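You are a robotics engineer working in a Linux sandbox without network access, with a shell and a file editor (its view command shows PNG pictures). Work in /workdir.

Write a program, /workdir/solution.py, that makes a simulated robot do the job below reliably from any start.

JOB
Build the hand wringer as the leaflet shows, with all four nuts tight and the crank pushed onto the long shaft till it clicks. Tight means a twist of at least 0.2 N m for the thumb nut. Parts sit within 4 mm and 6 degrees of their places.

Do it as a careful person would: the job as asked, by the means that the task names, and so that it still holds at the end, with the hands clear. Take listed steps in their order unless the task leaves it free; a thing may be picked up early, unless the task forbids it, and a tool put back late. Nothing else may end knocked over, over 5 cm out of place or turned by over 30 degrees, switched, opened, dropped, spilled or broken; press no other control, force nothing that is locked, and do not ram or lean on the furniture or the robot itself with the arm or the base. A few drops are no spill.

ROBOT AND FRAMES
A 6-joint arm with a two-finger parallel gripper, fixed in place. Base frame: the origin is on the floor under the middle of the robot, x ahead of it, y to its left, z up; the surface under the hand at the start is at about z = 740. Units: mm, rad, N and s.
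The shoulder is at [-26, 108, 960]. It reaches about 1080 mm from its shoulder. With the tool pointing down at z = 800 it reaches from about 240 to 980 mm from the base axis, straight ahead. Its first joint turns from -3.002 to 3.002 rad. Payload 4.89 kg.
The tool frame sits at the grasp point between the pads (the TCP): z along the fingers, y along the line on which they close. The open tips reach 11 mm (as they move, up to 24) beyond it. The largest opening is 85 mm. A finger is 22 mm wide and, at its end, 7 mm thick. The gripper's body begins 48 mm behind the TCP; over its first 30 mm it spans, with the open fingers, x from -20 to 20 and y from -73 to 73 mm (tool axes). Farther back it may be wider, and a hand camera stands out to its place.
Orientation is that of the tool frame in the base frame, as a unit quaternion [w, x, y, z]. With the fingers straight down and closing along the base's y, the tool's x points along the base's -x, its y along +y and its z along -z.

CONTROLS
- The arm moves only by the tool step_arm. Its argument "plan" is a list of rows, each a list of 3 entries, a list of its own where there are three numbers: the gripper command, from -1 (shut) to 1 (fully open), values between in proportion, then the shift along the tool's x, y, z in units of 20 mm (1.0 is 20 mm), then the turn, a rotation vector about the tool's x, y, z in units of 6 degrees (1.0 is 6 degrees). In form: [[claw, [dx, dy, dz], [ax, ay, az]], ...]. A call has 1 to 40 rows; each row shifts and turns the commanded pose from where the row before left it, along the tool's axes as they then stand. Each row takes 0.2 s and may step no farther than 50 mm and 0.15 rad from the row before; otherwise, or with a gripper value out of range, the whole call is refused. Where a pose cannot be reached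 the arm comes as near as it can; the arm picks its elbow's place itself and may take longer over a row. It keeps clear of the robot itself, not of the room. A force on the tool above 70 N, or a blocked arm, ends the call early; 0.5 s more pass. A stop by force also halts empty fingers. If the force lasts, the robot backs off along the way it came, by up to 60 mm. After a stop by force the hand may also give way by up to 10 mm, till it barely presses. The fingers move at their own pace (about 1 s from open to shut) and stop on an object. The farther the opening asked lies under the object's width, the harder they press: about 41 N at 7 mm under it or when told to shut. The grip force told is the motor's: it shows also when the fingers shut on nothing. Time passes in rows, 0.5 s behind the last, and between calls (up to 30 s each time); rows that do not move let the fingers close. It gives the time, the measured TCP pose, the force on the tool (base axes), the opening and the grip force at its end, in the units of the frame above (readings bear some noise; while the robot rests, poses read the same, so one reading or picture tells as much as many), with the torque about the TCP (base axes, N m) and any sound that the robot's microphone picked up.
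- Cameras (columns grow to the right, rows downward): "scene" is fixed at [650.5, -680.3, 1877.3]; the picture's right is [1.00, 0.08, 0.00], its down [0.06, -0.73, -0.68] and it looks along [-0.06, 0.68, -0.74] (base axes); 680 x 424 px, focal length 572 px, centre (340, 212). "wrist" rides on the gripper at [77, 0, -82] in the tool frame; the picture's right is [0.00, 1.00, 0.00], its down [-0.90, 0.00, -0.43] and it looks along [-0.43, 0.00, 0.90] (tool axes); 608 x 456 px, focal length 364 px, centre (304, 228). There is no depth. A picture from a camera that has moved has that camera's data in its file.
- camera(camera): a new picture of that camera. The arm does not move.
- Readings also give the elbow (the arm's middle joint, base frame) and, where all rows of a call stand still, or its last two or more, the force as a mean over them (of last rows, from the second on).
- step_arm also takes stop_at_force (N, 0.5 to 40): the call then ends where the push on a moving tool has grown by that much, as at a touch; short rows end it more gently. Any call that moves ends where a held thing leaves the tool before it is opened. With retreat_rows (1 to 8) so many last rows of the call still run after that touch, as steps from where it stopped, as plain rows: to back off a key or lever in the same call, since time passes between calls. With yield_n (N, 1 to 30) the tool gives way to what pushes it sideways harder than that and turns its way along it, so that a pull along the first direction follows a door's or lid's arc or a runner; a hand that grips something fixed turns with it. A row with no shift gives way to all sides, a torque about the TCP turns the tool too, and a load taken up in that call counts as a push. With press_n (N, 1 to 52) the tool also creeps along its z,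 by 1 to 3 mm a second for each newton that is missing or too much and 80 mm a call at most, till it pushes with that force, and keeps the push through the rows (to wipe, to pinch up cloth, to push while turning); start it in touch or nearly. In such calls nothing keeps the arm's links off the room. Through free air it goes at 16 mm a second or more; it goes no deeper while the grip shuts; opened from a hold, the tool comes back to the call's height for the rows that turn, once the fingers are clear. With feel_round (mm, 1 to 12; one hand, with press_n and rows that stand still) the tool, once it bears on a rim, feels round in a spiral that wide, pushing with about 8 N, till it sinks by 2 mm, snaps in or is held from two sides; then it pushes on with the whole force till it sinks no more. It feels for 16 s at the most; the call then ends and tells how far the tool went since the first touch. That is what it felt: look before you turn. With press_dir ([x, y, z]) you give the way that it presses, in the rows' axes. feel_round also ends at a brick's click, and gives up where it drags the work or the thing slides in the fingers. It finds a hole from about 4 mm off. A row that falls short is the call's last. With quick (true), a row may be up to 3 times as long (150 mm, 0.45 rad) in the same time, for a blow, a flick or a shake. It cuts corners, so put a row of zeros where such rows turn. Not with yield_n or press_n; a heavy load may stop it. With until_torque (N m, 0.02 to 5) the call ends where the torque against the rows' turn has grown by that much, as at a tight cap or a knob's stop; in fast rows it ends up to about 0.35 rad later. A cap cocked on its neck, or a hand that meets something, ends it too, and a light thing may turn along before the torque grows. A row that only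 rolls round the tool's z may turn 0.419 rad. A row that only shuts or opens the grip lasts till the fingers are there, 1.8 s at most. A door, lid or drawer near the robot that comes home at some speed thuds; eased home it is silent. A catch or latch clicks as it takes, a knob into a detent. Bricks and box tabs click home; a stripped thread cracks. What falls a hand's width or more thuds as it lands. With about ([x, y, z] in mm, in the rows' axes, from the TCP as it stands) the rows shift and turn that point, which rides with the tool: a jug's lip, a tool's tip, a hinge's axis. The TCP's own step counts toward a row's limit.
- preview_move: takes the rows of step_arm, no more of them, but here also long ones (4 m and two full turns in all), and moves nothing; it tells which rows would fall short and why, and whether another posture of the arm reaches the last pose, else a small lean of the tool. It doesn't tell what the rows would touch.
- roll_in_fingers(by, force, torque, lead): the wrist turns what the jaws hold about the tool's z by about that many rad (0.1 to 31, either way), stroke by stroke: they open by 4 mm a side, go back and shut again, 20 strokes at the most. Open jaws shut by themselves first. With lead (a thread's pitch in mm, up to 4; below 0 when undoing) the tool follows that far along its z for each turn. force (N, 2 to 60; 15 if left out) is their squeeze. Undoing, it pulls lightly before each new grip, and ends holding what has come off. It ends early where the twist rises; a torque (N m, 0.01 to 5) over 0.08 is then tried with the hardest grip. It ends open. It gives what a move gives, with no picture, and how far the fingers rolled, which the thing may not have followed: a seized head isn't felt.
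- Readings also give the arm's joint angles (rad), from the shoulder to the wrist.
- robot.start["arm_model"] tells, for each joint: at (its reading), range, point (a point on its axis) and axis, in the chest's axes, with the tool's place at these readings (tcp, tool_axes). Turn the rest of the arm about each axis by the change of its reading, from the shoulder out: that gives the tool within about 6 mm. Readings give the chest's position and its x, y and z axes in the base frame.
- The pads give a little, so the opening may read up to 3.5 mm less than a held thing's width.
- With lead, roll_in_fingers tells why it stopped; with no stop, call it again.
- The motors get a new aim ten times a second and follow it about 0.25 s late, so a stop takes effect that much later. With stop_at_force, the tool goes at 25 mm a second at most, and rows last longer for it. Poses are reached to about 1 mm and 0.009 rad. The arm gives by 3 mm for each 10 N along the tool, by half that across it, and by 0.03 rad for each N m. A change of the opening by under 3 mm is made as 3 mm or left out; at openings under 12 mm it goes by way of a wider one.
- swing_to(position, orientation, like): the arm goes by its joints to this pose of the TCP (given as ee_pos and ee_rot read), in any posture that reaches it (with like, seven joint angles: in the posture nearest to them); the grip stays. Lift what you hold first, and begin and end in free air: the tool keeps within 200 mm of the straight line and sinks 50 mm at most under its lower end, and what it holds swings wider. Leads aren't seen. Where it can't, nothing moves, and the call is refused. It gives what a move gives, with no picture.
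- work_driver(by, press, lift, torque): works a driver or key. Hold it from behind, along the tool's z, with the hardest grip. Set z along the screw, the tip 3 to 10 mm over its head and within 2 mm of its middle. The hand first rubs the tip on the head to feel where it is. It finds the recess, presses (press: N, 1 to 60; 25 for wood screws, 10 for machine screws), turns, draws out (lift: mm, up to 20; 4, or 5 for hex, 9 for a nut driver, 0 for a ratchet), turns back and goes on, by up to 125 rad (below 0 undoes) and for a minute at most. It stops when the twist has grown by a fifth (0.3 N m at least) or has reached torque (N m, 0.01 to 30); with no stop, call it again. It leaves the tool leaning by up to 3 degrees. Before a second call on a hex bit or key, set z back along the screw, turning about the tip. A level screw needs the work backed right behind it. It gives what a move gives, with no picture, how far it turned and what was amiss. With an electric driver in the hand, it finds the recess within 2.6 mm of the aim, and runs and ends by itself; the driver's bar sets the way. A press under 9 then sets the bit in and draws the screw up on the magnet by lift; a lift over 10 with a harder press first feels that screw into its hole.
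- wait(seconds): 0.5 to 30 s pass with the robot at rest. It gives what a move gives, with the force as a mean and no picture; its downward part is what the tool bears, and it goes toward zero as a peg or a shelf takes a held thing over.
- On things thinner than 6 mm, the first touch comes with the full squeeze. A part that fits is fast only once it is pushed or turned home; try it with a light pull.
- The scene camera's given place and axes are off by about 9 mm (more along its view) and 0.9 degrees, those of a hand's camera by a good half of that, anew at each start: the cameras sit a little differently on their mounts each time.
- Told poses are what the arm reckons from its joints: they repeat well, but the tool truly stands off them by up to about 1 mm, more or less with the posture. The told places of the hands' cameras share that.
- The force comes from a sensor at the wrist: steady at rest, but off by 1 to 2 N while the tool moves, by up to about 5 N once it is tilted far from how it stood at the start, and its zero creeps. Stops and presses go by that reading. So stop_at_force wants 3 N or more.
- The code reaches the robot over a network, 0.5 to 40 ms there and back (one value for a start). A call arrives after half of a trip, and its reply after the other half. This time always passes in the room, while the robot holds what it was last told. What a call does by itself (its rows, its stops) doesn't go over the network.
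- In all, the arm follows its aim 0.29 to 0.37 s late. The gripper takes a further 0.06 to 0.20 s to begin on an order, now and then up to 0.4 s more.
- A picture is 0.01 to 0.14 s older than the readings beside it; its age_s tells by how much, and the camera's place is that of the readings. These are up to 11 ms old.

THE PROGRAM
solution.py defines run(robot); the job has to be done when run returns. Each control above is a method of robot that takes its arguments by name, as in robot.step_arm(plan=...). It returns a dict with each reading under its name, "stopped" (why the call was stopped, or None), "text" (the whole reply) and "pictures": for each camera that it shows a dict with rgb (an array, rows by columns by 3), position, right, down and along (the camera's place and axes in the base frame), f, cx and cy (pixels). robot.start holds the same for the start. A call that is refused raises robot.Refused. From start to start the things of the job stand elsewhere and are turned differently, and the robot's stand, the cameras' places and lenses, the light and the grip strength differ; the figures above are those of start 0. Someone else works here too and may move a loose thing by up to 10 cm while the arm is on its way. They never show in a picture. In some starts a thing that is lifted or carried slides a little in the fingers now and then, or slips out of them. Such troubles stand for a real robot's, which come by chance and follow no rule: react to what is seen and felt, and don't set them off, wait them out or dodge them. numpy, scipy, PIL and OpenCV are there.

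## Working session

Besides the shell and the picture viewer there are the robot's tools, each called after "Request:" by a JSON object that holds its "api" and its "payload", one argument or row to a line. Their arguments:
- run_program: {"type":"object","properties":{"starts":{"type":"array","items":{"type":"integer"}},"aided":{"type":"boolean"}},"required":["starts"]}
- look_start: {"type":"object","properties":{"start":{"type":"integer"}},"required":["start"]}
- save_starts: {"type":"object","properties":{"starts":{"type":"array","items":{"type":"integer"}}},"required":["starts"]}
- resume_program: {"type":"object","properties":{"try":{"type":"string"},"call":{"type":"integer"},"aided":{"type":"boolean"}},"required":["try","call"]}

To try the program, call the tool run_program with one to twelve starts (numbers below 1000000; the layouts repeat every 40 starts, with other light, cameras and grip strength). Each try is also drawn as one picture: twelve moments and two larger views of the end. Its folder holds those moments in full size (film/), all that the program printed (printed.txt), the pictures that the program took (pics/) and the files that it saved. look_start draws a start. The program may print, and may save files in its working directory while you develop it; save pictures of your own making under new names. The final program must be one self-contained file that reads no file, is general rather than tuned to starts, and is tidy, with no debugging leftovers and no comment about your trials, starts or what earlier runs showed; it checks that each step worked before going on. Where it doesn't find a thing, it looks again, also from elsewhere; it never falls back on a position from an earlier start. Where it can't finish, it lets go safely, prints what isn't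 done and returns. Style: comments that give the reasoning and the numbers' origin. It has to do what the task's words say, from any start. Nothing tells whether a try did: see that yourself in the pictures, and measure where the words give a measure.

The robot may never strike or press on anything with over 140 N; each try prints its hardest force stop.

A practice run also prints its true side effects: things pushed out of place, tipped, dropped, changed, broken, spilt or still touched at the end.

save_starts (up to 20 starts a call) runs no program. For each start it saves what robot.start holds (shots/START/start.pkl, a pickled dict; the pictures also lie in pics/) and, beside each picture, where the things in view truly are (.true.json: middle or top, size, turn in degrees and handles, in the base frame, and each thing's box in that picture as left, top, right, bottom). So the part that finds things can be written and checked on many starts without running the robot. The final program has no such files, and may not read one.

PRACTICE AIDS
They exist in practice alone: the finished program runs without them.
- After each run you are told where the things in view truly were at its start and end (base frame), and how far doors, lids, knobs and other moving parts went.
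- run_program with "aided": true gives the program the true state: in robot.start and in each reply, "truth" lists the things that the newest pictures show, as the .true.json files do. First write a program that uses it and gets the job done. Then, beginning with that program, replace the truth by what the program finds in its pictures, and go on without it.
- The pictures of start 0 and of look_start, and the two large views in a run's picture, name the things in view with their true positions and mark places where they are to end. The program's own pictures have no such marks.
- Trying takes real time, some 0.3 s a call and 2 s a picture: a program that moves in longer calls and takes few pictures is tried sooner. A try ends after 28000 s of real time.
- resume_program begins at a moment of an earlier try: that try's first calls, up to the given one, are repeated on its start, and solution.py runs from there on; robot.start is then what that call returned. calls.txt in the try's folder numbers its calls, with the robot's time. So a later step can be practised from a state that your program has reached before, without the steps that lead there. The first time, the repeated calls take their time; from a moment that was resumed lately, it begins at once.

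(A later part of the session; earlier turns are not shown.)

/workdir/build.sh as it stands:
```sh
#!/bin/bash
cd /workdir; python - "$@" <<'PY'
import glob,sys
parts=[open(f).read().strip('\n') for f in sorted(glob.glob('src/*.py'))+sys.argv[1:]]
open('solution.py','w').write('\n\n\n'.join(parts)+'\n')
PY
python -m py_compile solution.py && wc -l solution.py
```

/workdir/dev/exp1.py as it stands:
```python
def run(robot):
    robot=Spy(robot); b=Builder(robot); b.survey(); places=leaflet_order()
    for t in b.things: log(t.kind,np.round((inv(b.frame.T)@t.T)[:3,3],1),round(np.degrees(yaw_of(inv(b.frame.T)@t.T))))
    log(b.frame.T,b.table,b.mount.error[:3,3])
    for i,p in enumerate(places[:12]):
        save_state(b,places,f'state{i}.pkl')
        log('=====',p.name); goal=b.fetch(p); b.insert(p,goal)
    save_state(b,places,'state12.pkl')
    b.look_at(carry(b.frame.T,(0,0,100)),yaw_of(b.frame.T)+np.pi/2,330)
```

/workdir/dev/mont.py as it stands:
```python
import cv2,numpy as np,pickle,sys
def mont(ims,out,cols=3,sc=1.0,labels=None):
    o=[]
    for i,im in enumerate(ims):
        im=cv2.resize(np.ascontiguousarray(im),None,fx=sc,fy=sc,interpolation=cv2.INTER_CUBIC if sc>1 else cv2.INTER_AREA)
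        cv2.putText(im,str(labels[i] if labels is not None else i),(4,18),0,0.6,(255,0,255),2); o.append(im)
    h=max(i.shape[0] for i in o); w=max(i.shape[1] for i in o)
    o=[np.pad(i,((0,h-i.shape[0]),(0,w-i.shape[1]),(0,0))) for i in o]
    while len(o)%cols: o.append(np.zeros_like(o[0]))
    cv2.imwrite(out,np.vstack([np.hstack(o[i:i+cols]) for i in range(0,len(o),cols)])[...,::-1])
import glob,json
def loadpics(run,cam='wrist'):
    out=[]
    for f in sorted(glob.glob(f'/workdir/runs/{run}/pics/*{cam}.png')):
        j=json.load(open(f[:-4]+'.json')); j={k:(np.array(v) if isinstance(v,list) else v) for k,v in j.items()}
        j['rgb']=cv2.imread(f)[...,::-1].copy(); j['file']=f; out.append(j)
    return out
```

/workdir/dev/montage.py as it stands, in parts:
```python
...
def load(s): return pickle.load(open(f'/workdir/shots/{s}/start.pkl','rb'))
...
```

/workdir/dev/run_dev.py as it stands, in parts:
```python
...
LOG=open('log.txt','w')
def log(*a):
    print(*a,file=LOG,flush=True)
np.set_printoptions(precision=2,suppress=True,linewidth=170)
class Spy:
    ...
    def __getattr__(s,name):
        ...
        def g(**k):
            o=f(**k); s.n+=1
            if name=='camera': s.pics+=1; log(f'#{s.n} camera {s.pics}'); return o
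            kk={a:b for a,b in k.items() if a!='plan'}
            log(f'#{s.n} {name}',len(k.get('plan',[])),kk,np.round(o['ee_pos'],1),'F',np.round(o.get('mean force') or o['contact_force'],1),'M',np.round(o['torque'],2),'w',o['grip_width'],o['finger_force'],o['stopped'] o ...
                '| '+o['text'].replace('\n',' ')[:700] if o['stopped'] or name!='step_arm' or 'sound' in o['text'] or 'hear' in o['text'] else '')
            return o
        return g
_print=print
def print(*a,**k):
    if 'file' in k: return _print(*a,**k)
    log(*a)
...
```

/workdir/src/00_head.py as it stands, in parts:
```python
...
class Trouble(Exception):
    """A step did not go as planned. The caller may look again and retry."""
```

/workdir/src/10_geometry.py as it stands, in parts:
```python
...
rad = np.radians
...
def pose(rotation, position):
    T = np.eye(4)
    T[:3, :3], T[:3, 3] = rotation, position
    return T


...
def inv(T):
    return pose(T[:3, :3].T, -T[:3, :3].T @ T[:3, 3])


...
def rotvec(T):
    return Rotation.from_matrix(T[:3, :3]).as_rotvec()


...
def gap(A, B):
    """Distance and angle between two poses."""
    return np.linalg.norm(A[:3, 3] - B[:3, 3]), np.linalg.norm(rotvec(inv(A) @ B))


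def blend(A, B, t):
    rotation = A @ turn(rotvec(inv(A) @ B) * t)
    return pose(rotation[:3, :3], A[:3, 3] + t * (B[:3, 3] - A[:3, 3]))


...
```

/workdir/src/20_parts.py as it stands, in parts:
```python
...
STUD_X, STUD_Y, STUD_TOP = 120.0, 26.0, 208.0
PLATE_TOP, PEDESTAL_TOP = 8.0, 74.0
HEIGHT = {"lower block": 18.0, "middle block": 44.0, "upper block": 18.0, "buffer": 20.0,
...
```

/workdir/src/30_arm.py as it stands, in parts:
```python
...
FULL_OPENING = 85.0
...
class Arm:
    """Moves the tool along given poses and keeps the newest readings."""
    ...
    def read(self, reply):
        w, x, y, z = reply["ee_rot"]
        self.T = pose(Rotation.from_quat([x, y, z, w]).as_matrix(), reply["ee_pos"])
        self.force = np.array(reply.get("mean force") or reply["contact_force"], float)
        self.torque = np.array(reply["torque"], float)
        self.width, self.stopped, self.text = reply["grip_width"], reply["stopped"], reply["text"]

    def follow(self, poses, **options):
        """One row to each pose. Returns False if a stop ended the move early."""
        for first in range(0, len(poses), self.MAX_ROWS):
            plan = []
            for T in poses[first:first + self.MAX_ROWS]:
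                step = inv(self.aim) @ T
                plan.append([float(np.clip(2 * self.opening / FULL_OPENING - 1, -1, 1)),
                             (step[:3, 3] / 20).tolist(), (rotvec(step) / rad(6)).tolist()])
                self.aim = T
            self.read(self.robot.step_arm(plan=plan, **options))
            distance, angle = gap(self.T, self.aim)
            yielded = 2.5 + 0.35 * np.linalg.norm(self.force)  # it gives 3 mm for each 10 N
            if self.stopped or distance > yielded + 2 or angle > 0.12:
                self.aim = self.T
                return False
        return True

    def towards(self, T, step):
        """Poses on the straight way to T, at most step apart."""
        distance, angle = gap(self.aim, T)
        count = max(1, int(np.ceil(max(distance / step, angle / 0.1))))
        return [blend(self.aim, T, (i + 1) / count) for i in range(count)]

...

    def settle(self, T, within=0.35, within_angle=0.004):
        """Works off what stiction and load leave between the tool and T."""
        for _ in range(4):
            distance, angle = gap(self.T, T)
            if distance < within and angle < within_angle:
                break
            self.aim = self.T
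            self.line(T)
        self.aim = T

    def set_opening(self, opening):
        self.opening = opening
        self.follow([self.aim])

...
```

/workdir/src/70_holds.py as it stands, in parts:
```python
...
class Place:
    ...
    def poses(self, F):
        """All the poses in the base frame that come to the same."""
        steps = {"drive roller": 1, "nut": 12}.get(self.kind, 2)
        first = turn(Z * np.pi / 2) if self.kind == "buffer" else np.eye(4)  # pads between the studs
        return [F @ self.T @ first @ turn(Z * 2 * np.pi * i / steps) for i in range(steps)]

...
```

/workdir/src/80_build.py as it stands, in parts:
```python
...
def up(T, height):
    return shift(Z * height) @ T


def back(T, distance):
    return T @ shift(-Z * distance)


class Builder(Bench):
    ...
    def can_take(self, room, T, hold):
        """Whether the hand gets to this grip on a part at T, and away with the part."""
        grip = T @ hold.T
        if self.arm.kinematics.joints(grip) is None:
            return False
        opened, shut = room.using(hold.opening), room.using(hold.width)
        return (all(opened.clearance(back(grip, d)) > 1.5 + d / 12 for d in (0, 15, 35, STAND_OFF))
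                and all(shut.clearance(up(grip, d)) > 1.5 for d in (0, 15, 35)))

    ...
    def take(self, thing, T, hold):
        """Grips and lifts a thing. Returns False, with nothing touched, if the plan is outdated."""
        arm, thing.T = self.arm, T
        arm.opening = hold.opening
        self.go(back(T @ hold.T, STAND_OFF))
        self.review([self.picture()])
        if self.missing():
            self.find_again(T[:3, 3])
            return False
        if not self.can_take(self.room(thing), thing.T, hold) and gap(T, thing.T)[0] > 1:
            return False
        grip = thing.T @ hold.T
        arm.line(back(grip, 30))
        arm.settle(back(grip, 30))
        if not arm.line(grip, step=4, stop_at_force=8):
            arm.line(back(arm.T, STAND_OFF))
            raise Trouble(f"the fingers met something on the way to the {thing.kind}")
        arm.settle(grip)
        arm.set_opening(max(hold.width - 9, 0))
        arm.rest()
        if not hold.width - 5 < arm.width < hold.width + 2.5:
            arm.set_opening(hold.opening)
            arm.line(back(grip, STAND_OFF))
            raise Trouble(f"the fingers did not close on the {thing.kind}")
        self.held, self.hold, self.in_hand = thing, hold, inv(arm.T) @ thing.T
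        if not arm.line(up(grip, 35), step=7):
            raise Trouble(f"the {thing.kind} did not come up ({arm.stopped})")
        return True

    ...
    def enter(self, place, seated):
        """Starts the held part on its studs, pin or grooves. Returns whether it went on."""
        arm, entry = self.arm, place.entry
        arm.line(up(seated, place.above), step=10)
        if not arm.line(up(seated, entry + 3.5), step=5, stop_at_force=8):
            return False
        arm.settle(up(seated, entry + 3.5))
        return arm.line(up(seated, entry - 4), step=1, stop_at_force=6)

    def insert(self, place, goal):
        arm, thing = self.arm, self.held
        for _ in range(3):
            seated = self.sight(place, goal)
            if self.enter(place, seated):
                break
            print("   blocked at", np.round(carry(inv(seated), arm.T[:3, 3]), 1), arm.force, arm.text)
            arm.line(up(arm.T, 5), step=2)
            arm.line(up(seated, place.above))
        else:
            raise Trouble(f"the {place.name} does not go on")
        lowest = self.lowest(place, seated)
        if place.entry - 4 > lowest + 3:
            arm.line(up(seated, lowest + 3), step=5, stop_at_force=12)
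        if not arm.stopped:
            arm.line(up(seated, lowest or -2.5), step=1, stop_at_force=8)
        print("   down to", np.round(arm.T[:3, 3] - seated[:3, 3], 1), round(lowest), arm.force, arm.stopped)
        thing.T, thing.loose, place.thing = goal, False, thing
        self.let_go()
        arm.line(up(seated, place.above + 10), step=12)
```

View /workdir/view/a.png

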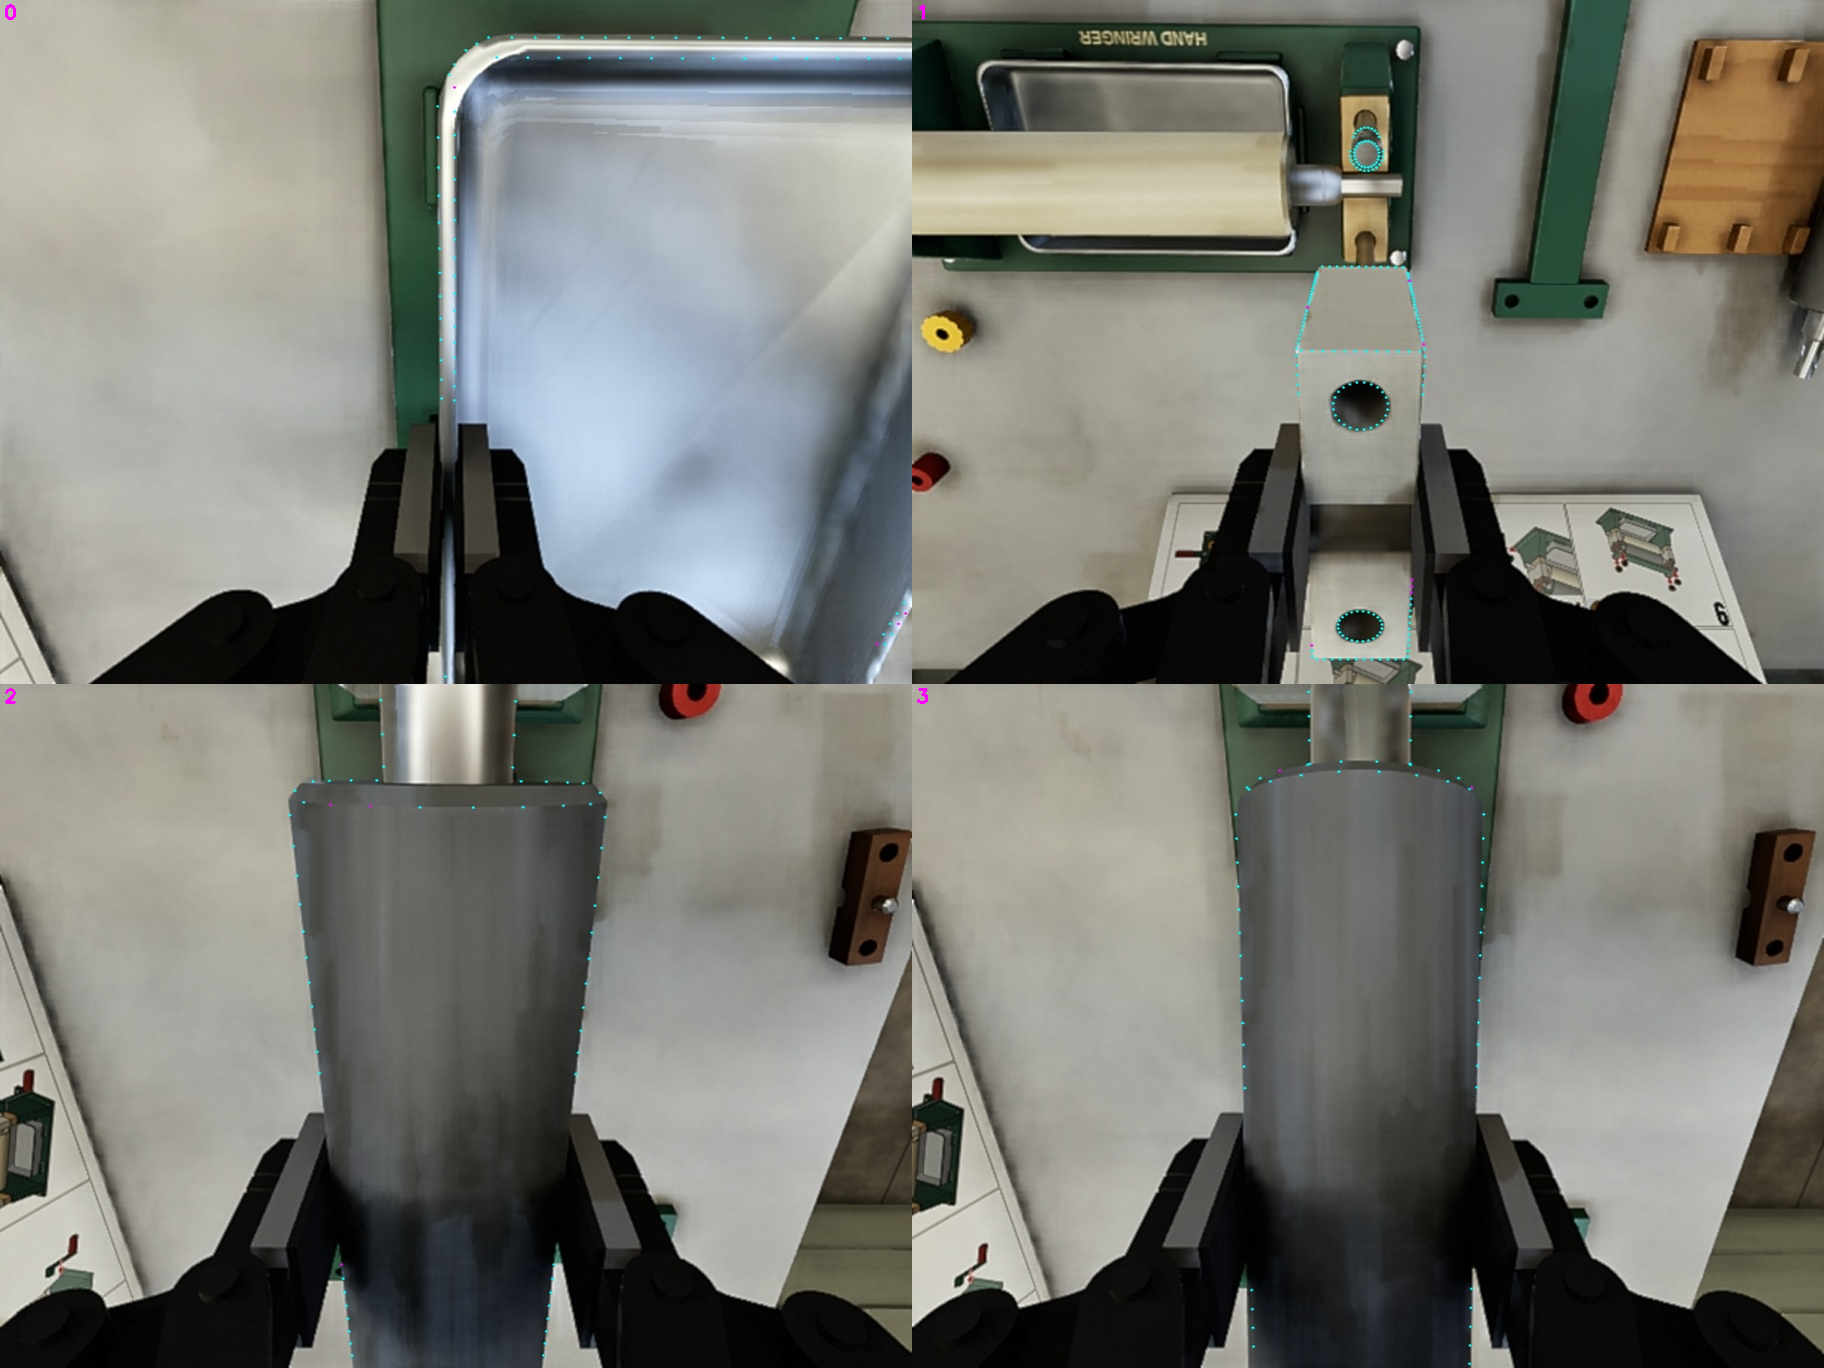

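```bash
cd /workdir && python - <<'EOF'
import re
p='src/30_arm.py'; s=open(p).read()
a=s.index('    def follow(self, poses'); b=s.index('    def towards(')
s=s[:a]+'''    def follow(self, poses, **options):
        """One row to each pose. Returns False if a stop ended the move early."""
        for first in range(0, len(poses), self.MAX_ROWS):
            way = [self.aim] + poses[first:first + self.MAX_ROWS]
            claw = float(np.clip(2 * self.opening / FULL_OPENING - 1, -1, 1))
            steps = [inv(A) @ B for A, B in zip(way, way[1:])]
            plan = [[claw, (step[:3, 3] / 20).tolist(), (rotvec(step) / rad(6)).tolist()]
                    for step in steps]
            self.read(self.robot.step_arm(plan=plan, **options))
            self.aim = way[-1]
            if self.stopped:  # the commanded pose is left on the way, as far along as the tool got
                passed = [blend(A, B, t) for A, B in zip(way, way[1:]) for t in np.linspace(0, 1, 11)]
                self.aim = min(passed, key=lambda T: np.dot(gap(T, self.T), (1, 100)))
            distance, angle = gap(self.T, self.aim)
            astray = distance > 3 + 0.35 * np.linalg.norm(self.force) or angle > 0.12
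            if astray:  # more than the 3 mm for each 10 N by which the arm gives
                self.aim = self.T
            if astray or self.stopped:
                return False
        return True

'''+s[b:]
a=s.index('    def settle('); b=s.index('    def set_opening(')
s=s[:a]+s[b:]
open(p,'w').write(s)
p='src/20_parts.py'; s=open(p).read()
s=s.replace('PEDESTAL_TOP = 8.0, 74.0','PEDESTAL_TOP = 8.0, 75.0')
open(p,'w').write(s)
p='src/80_build.py'; s=open(p).read()
s=s.replace("        arm.settle(back(grip, 30))\n","").replace("        arm.settle(grip)\n","").replace("        arm.settle(up(seated, entry + 3.5))\n","")
s=s.replace('''            raise Trouble(f"the fingers met something on the way to the {thing.kind}")''','''            return False''')
s=s.replace('''            raise Trouble(f"the fingers did not close on the {thing.kind}")''','''            return False''')
s=s.replace(''', arm.force, arm.text)''',''', arm.force)''').replace('round(lowest), arm.force, arm.stopped)','round(lowest), arm.force, bool(arm.stopped))')
open(p,'w').write(s)
p='dev/run_dev.py'; s=open(p).read()
a=s.index("            kk={"); b=s.index("            return o\n        return g")
s=s[:a]+'''            kk={a:b for a,b in k.items() if a!='plan'}
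            extra=[l for l in o['text'].split('\\n') if not l.startswith(('clock','ee_','contact_force','torque:','grip_width','finger_force','joint','elbow','chest','mean force'))]
            extra=' | '.join(extra).replace('the force on the tool changed by as much as was asked; the commanded pose now lies on the row\\'s line, as far along as the tool got','F')
            log(f'#{s.n} t{o["clock"]:.0f}',name[:4],len(k.get('plan',[])),kk or '',np.round(o['ee_pos'],1),'F',np.round(o.get('mean force') or o['contact_force'],1),'M',np.round(o['torque'],2),'w',o['grip_width'],o['finger_force'],extra,end=' ' if name=='step_arm' else '\\n')
'''+s[b:]
s=s.replace("def log(*a):\n    print(*a,file=LOG,flush=True)","def log(*a,**k):\n    print(*a,file=LOG,flush=True,**k)")
s+='''_read=Arm.read; _follow=Arm.follow
def follow(self,poses,**k):
    r=_follow(self,poses,**k); log('err',np.round(self.T[:3,3]-self.aim[:3,3],1),np.round(np.degrees(rotvec(self.T@inv(self.aim))),1)); return r
Arm.follow=follow
'''
open(p,'w').write(s)
EOF
./build.sh dev/run_dev.py dev/exp1.py
```

```text
1691 solution.py
```

Request:
{"api": "run_program", "payload": {
  "starts": [4]
}}

```text
start 4: the program crashed; ended at 114 s after 48 calls; force stops 0; side effects: none; picture: runs/012_start4/film.png
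truly, at the start (base frame, mm): lower bearing block middle [581.0, -76.0, 749.0], turned 47.0 degrees; middle bearing block middle [632.0, -22.0, 762.0], turned -44.0 degrees; upper bearing block middle [482.0, -163.0, 754.0], turned -38.0 degrees; rubber buffer middle [673.0, -619.0, 750.0], turned -59.0 degrees; lower bearing block middle [619.0, -165.0, 749.0], turned 45.0 degrees; middle bearing block middle [553.0, -186.0, 762.0], turned -88.0 degrees; upper bearing block middle [323.0, -337.0, 754.0], turned -34.0 degrees; rubber buffer middle [497.0, -316.0, 750.0], turned 146.0 degrees; drive roller middle [882.0, -61.0, 768.0], turned -135.0 degrees; pressure roller middle [950.0, -13.0, 768.0], turned -135.0 degrees; top bar middle [809.0, -112.0, 746.0], turned -45.0 degrees; drip pan middle [495.0, -658.0, 753.0], turned -94.0 degrees; thumb nut middle [628.0, -497.0, 748.0], turned 5.0 degrees; thumb nut middle [497.0, -428.0, 748.0], turned 15.0 degrees; thumb nut middle [398.0, -279.0, 748.0], turned 180.0 degrees; thumb nut middle [251.0, -651.0, 748.0], turned 162.0 degrees
truly, at the end (base frame, mm): lower bearing block middle [581.0, -76.0, 749.0], turned 47.0 degrees; middle bearing block middle [632.0, -22.0, 762.0], turned -44.0 degrees; upper bearing block middle [482.0, -163.0, 754.0], turned -38.0 degrees; rubber buffer middle [673.0, -619.0, 750.0], turned -59.0 degrees; lower bearing block middle [619.0, -165.0, 749.0], turned 45.0 degrees; middle bearing block middle [553.0, -186.0, 762.0], turned -88.0 degrees; upper bearing block middle [323.0, -337.0, 754.0], turned -34.0 degrees; rubber buffer middle [497.0, -316.0, 750.0], turned 146.0 degrees; drive roller middle [882.0, -61.0, 768.0], turned -135.0 degrees; pressure roller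 middle [950.0, -13.0, 768.0], turned -135.0 degrees; top bar middle [809.0, -112.0, 746.0], turned -45.0 degrees; drip pan middle [663.0, -306.0, 765.0], turned 45.0 degrees; thumb nut middle [628.0, -497.0, 748.0], turned 5.0 degrees; thumb nut middle [497.0, -428.0, 748.0], turned 15.0 degrees; thumb nut middle [398.0, -279.0, 748.0], turned 180.0 degrees; thumb nut middle [251.0, -651.0, 748.0], turned 162.0 degrees
Traceback (most recent call last):
  File "solution.py", line 1689, in run
    log('=====',p.name); goal=b.fetch(p); b.insert(p,goal)
                              ~~~~~~~^^^
  File "solution.py", line 1489, in fetch
    if self.take(thing, T, hold):
       ~~~~~~~~~^^^^^^^^^^^^^^^^
  File "solution.py", line 1499, in take
    self.go(back(T @ hold.T, STAND_OFF))
    ~~~~~~~^^^^^^^^^^^^^^^^^^^^^^^^^^^^^
  File "solution.py", line 1138, in go
    raise Trouble(f"a move ended early ({arm.stopped or 'out of reach'})")
<run_path>.Trouble: a move ended early (out of reach)
```

```bash
cd /workdir/runs/012_start4 && grep -v "^#.*camera" log.txt | cut -c1-220 | sed -n '1,8p;35,90p'
```

```text
#1 t5 step 18  [ 595.4 -230.  1061.2] F [-0.1 -0.1 -0.4] M [ 0.02 -0.01  0.  ] w 85.2 0.0  err [-0.3  0.4 -0. ] [ 0.2 -0.1 -0. ]
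#3 t8 step 13  [ 816.3   16.  1062.5] F [ 0.6 -0.4  0. ] M [ 0.1   0.07 -0.01] w 85.2 0.0  err [-0.2  1.2  1.3] [-0.  -0.4  0. ]
#5 t12 step 15  [ 732.2  -43.9 1062.6] F [ 0.2  0.4 -0.4] M [-0.05  0.01 -0.01] w 85.2 0.0  err [0.4 1.  1.4] [ 0.  -0.1 -0.1]
#7 t16 step 17  [ 862.4 -173.2 1058.7] F [-0.3 -0.2 -0.2] M [-0.03 -0.07 -0.03] w 85.2 0.0  err [0.4 0.9 1.3] [-0.1 -0.1 -0.1]
#9 t21 step 22  [ 745.5 -365.8 1062.2] F [ 0.1  0.5 -0. ] M [-0.05  0.01  0.01] w 85.2 0.1  err [-0.2  0.7  1. ] [0.2 0.  0.1]
#11 t28 step 29  [ 330.3 -434.5 1061.4] F [ 0.4 -0.3 -0.3] M [0.04 0.08 0.  ] w 85.2 0.0  err [-0.   1.   0.2] [-0.2  0.2  0. ]
#13 t31 step 14  [ 516.2 -601.2 1061.6] F [ 0.1  0.1 -0.5] M [-0.03  0.03 -0.01] w 85.2 0.2  err [0.1 1.6 0.4] [-0.  -0.1 -0. ]
#15 t35 step 17  [ 441.4 -493.  1062. ] F [ 0.4 -1.  -0. ] M [ 0.11  0.07 -0.04] w 85.2 0.0  err [-0.1  1.3  0.8] [ 0.   0.1 -0.3]
===== drip pan
#17 t47 step 23  [ 446.6 -653.   848.2] F [-0.  -0.   0.3] M [-0.04  0.   -0.02] w 21.6 0.2  err [-0.2  1.1  1. ] [ 0.   0.  -0.1]
      fit 9 ['pan'] 0.78 d [0.33 0.46 0.  ] [ 0.    0.   -0.19]
#19 t49 step 6  [ 447.6 -652.4  802.7] F [ 0.2 -0.5 -0.1] M [0.02 0.03 0.02] w 21.6 0.0  err [0.3 1.5 0.5] [-0.2  0.  -0.1]
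#20 t52 step 10 {'stop_at_force': 8} [ 447.4 -652.1  772.7] F [-0.3 -0.5  0. ] M [ 0.06 -0.01  0.  ] w 21.6 0.0  err [0.1 1.8 0.5] [ 0.   0.  -0.1]
#21 t53 step 1  [ 447.4 -652.1  772.6] F [-0.3 -0.4  0.2] M [ 0.03 -0.03 -0.01] w 2.7 37.9  err [0.1 1.8 0.4] [-0.2  0.  -0.1]
#22 t55 step 3  [ 447.4 -652.1  772.6] F [-0.3 -0.2  0.6] M [ 0.01 -0.01  0.01] w 2.7 37.7  err [0.1 1.8 0.4] [-0.2  0.  -0.1]
#23 t57 step 7  [ 447.6 -652.9  807. ] F [ 0.1 -0.1 -1.8] M [-0.02  0.09 -0.04] w 2.7 38.0  err [ 0.3  1.  -0.2] [ 0.   0.2 -0.1]
#24 t66 step 40  [ 693.9 -341.5  882.8] F [ 0.1 -0.4 -1.6] M [ 0.01 -0.02  0.  ] w 2.7 38.1  #25 t68 step 4  [ 694.7 -341.5  857.1] F [ 0.5 -0.7 -1.4] M [0.02 0.07 0.  ] w 2.7 38.1  err [0.5 1.1 1.5] [-0.1 -0.3 -0.2]
      fit 10 ['pan'] 0.78 d [ 1.65  0.3  -0.96] [-0.77  2.45 -0.1 ]
#27 t69 step 3  [ 694.3 -340.7  857.2] F [ 0.1 -0.2 -1.2] M [-0.01 -0.01 -0.01] w 2.7 38.4  err [0.  1.7 1.9] [-0.1 -0.1 -0.1]
#28 t73 step 16 {'stop_at_force': 8} [ 694.1 -340.4  791. ] F [ 0.3 -0.8 -1.3] M [0.05 0.01 0.01] w 2.7 38.2  err [-0.2  2.   2.2] [-0.1 -0.1 -0.1]
#29 t75 step 10 {'stop_at_force': 6} [ 694.5 -340.1  784.8] F [ 0.7 -1.9  1.5] M [ 0.26 -0.05  0.08] w 2.7 37.6  err [0. 0. 0.] [0. 0. 0.]
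   blocked at [-2.   1.4 -4.5] [ 0.69 -1.87  1.52]
#30 t77 step 5  [ 694.6 -340.1  788.8] F [ 0.3 -0.8 -2. ] M [ 0.02 -0.04  0.  ] w 2.7 38.2  err [ 0.1  0.  -1. ] [-0.5  0.  -0.1]
#31 t79 step 7  [ 695.  -341.7  854.5] F [ 0.2 -0.5 -1.8] M [-0.01  0.02 -0.03] w 2.7 37.7  err [ 0.7  0.7 -0.8] [-0.2  0.4 -0.1]
#32 t80 step 2  [ 695.  -341.7  854.4] F [ 0.4 -0.5 -2. ] M [-0.03  0.05 -0.04] w 2.7 38.2  err [ 0.7  0.7 -0.9] [-0.2  0.4 -0.1]
      fit 11 ['pan'] 0.78 d [0.23 0.02 0.54] [-0.34  0.    0.08]
#34 t82 step 3  [ 694.9 -341.7  855. ] F [-0.1 -0.6 -1.7] M [ 0.02 -0.09 -0.03] w 2.7 38.5  err [ 0.6  0.3 -1.1] [-0.1 -0.1 -0.1]
#35 t85 step 16 {'stop_at_force': 8} [ 695.  -342.1  789.2] F [-0.1 -0.4 -1.8] M [-0.03 -0.07  0.01] w 2.7 37.9  err [ 0.7 -0.1 -0.4] [-0.1 -0.1 -0.1]
#36 t88 step 10 {'stop_at_force': 6} [ 694.9 -341.5  785. ] F [-0.8 -0.1  4.2] M [0.17 0.06 0.08] w 2.7 38.0 stopped in row 10: F err [ 0.6  0.5 -0. ] [ 0.5  0.2 -0.1]
   blocked at [-1.  -0.1 -3.9] [-0.83 -0.08  4.18]
#37 t90 step 5  [ 695.1 -341.5  789.2] F [ 0.1 -0.2 -2.1] M [-0.04  0.    0.01] w 2.7 37.7  err [ 0.2  0.  -0.8] [ 0.4 -0.1  0. ]
#38 t92 step 7  [ 695.3 -342.   855.4] F [ 0.  -0.  -1.9] M [-0.05  0.   -0.03] w 2.7 38.7  err [ 1.   0.  -0.7] [ 0.9  0.1 -0.1]
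#39 t93 step 2  [ 695.3 -342.   855.3] F [ 0.1 -0.1 -2.1] M [-0.07 -0.01 -0.03] w 2.7 38.5  err [ 1.   0.  -0.8] [ 0.9  0.1 -0.1]
      fit 12 ['pan'] 0.76 d [-0.41  0.17 -0.07] [-0.29 -0.06 -0.05]
#41 t94 step 3  [ 694.4 -342.8  855.6] F [ 0.1 -0.2 -1.7] M [-0.04  0.01 -0.01] w 2.7 37.7  err [ 0.4 -0.5 -0.7] [0.4 0.1 0. ]
#42 t98 step 16 {'stop_at_force': 8} [ 695.1 -342.   789.8] F [ 0.  -0.5 -1.4] M [ 0.02 -0.03  0.01] w 2.7 38.5  err [1.1 0.3 0. ] [0.4 0.1 0. ]
#43 t100 step 10 {'stop_at_force': 6} [ 695.3 -342.1  784.8] F [-0.1 -0.4  3.3] M [ 0.31 -0.15  0.06] w 2.7 38.2  err [1.3 0.2 2.5] [ 0.8  0.2 -0.1]
#44 t102 step 6 {'stop_at_force': 8} [ 695.1 -342.   784.8] F [-0.1 -0.5  1.1] M [0.04 0.25 0.  ] w 2.7 38.8 stopped in row 5: F err [1.1 0.3 2.5] [ 0.8  0.5 -0.1]
   down to [1.1 0.3 3.5] 0 [-0.1 -0.5  1.1] True
#45 t104 step 1  [ 695.1 -342.   784.8] F [ 0.2 -0.7 -0.2] M [0.1  0.07 0.04] w 12.1 0.1  err [1.1 0.3 2.5] [0.8 0.5 0. ]
#46 t105 step 2  [ 695.1 -342.   784.8] F [ 0.3 -0.7 -0.3] M [0.11 0.1  0.04] w 12.1 0.1  err [1.1 0.3 2.5] [ 0.8  0.5 -0.1]
#47 t107 step 9  [ 695.6 -343.1  868.1] F [-0.3 -0.4 -0.9] M [ 0.05 -0.01 -0.01] w 12.1 0.1  err [ 1.6 -0.8  1.8] [0.8 0.5 0. ]
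STATE state1.pkl after call 47
===== left lower block
#48 t114 step 29  [582.5 -76.3 849.7] F [ 0.2 -0.6 -0.4] M [0.09 0.03 0.  ] w 36.0 0.0  err [0. 0. 0.] [0. 0. 0.]
```

```bash
cd /workdir && python -c "
import json
for s in (4,0):
  for c in ('scene','wrist'):
    j=json.load(open(f'shots/{s}/pics/000_{c}.true.json'))
    for t in j['things']:
        if t['name'] in ('drip pan','wringer crank') or (s==4 and c=='scene' and 'block' not in t['name']): print(t)
    print([k for k in j])
"; python - <<'EOF'
import sys; sys.path.insert(0,'/workdir/dev')
from mont import mont
import cv2,pickle
r='/workdir/runs/011_start4/'
a=cv2.imread(r+'fit009.jpg')[...,::-1]
v=pickle.load(open(r+'v014.pkl','rb'))['rgb']; w=pickle.load(open(r+'v016.pkl','rb'))['rgb']
mont([a,cv2.resize(v[0:230,0:304],None,fx=3,fy=3,interpolation=cv2.INTER_CUBIC),cv2.resize(w[0:230,304:608],None,fx=3,fy=3,interpolation=cv2.INTER_CUBIC),cv2.imread('/workdir/runs/012_start4/fit012.jpg')[...,::-1]],'/workdir/view/a.png',2)
EOF
```

```text
{'name': 'rubber buffer', 'centre': [673.0, -619.0, 750.0], 'size': [22.0, 22.0, 20.0], 'yaw': -59.0, 'tilt': 0, 'foot_top_z': [740.0, 760.0], 'box': [328, 165, 336, 174]}
{'name': 'rubber buffer', 'centre': [497.0, -316.0, 750.0], 'size': [22.0, 22.0, 20.0], 'yaw': 146.0, 'tilt': 0, 'foot_top_z': [740.0, 760.0], 'box': [390, 229, 399, 240]}
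{'name': 'drive roller', 'centre': [882.0, -61.0, 768.0], 'size': [44.0, 44.0, 297.0], 'yaw': -135.0, 'tilt': 90, 'foot_top_z': [744.0, 791.0], 'box': [193, 262, 271, 335]}
{'name': 'pressure roller', 'centre': [950.0, -13.0, 768.0], 'size': [44.0, 44.0, 270.0], 'yaw': -135.0, 'tilt': 90, 'foot_top_z': [744.0, 791.0], 'box': [163, 278, 232, 349]}
{'name': 'top bar', 'centre': [809.0, -112.0, 746.0], 'size': [264.0, 72.0, 12.0], 'yaw': -45.0, 'tilt': 0, 'foot_top_z': [740.0, 752.0], 'box': [221, 252, 314, 329]}
{'name': 'drip pan', 'centre': [495.0, -658.0, 753.0], 'size': [160.0, 100.0, 26.0], 'yaw': -94.0, 'tilt': 0, 'foot_top_z': [740.0, 766.0], 'box': [374, 145, 407, 181]}
{'name': 'thumb nut', 'centre': [628.0, -497.0, 748.0], 'size': [26.0, 26.0, 16.0], 'yaw': 5.0, 'tilt': 0, 'foot_top_z': [740.0, 756.0], 'box': [341, 189, 350, 197]}
{'name': 'thumb nut', 'centre': [497.0, -428.0, 748.0], 'size': [26.0, 26.0, 16.0], 'yaw': 15.0, 'tilt': 0, 'foot_top_z': [740.0, 756.0], 'box': [388, 204, 397, 213]}
{'name': 'thumb nut', 'centre': [398.0, -279.0, 748.0], 'size': [26.0, 26.0, 16.0], 'yaw': 180.0, 'tilt': 0, 'foot_top_z': [740.0, 756.0], 'box': [429, 239, 439, 249]}
{'name': 'thumb nut', 'centre': [251.0, -651.0, 748.0], 'size': [26.0, 26.0, 16.0], 'yaw': 162.0, 'tilt': 0, 'foot_top_z': [740.0, 756.0], 'box': [465, 162, 474, 170]}
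['time_s', 'things']
{'name': 'drip pan', 'centre': [495.0, -658.0, 753.0], 'size': [160.0, 100.0, 26.0], 'yaw': -94.0, 'tilt': 0, 'foot_top_z': [740.0, 766.0], 'box': [57, 276, 186, 348]}
['time_s', 'things']
{'name': 'drip pan', 'centre': [910.0, 286.0, 753.0], 'size': [160.0, 100.0, 26.0], 'yaw': 43.0, 'tilt': 0, 'foot_top_z': [740.0, 766.0], 'box': [434, 217, 503, 272]}
['time_s', 'things']
{'name': 'drip pan', 'centre': [910.0, 286.0, 753.0], 'size': [160.0, 100.0, 26.0], 'yaw': 43.0, 'tilt': 0, 'foot_top_z': [740.0, 766.0], 'box': [193, 364, 284, 435]}
['time_s', 'things']
```

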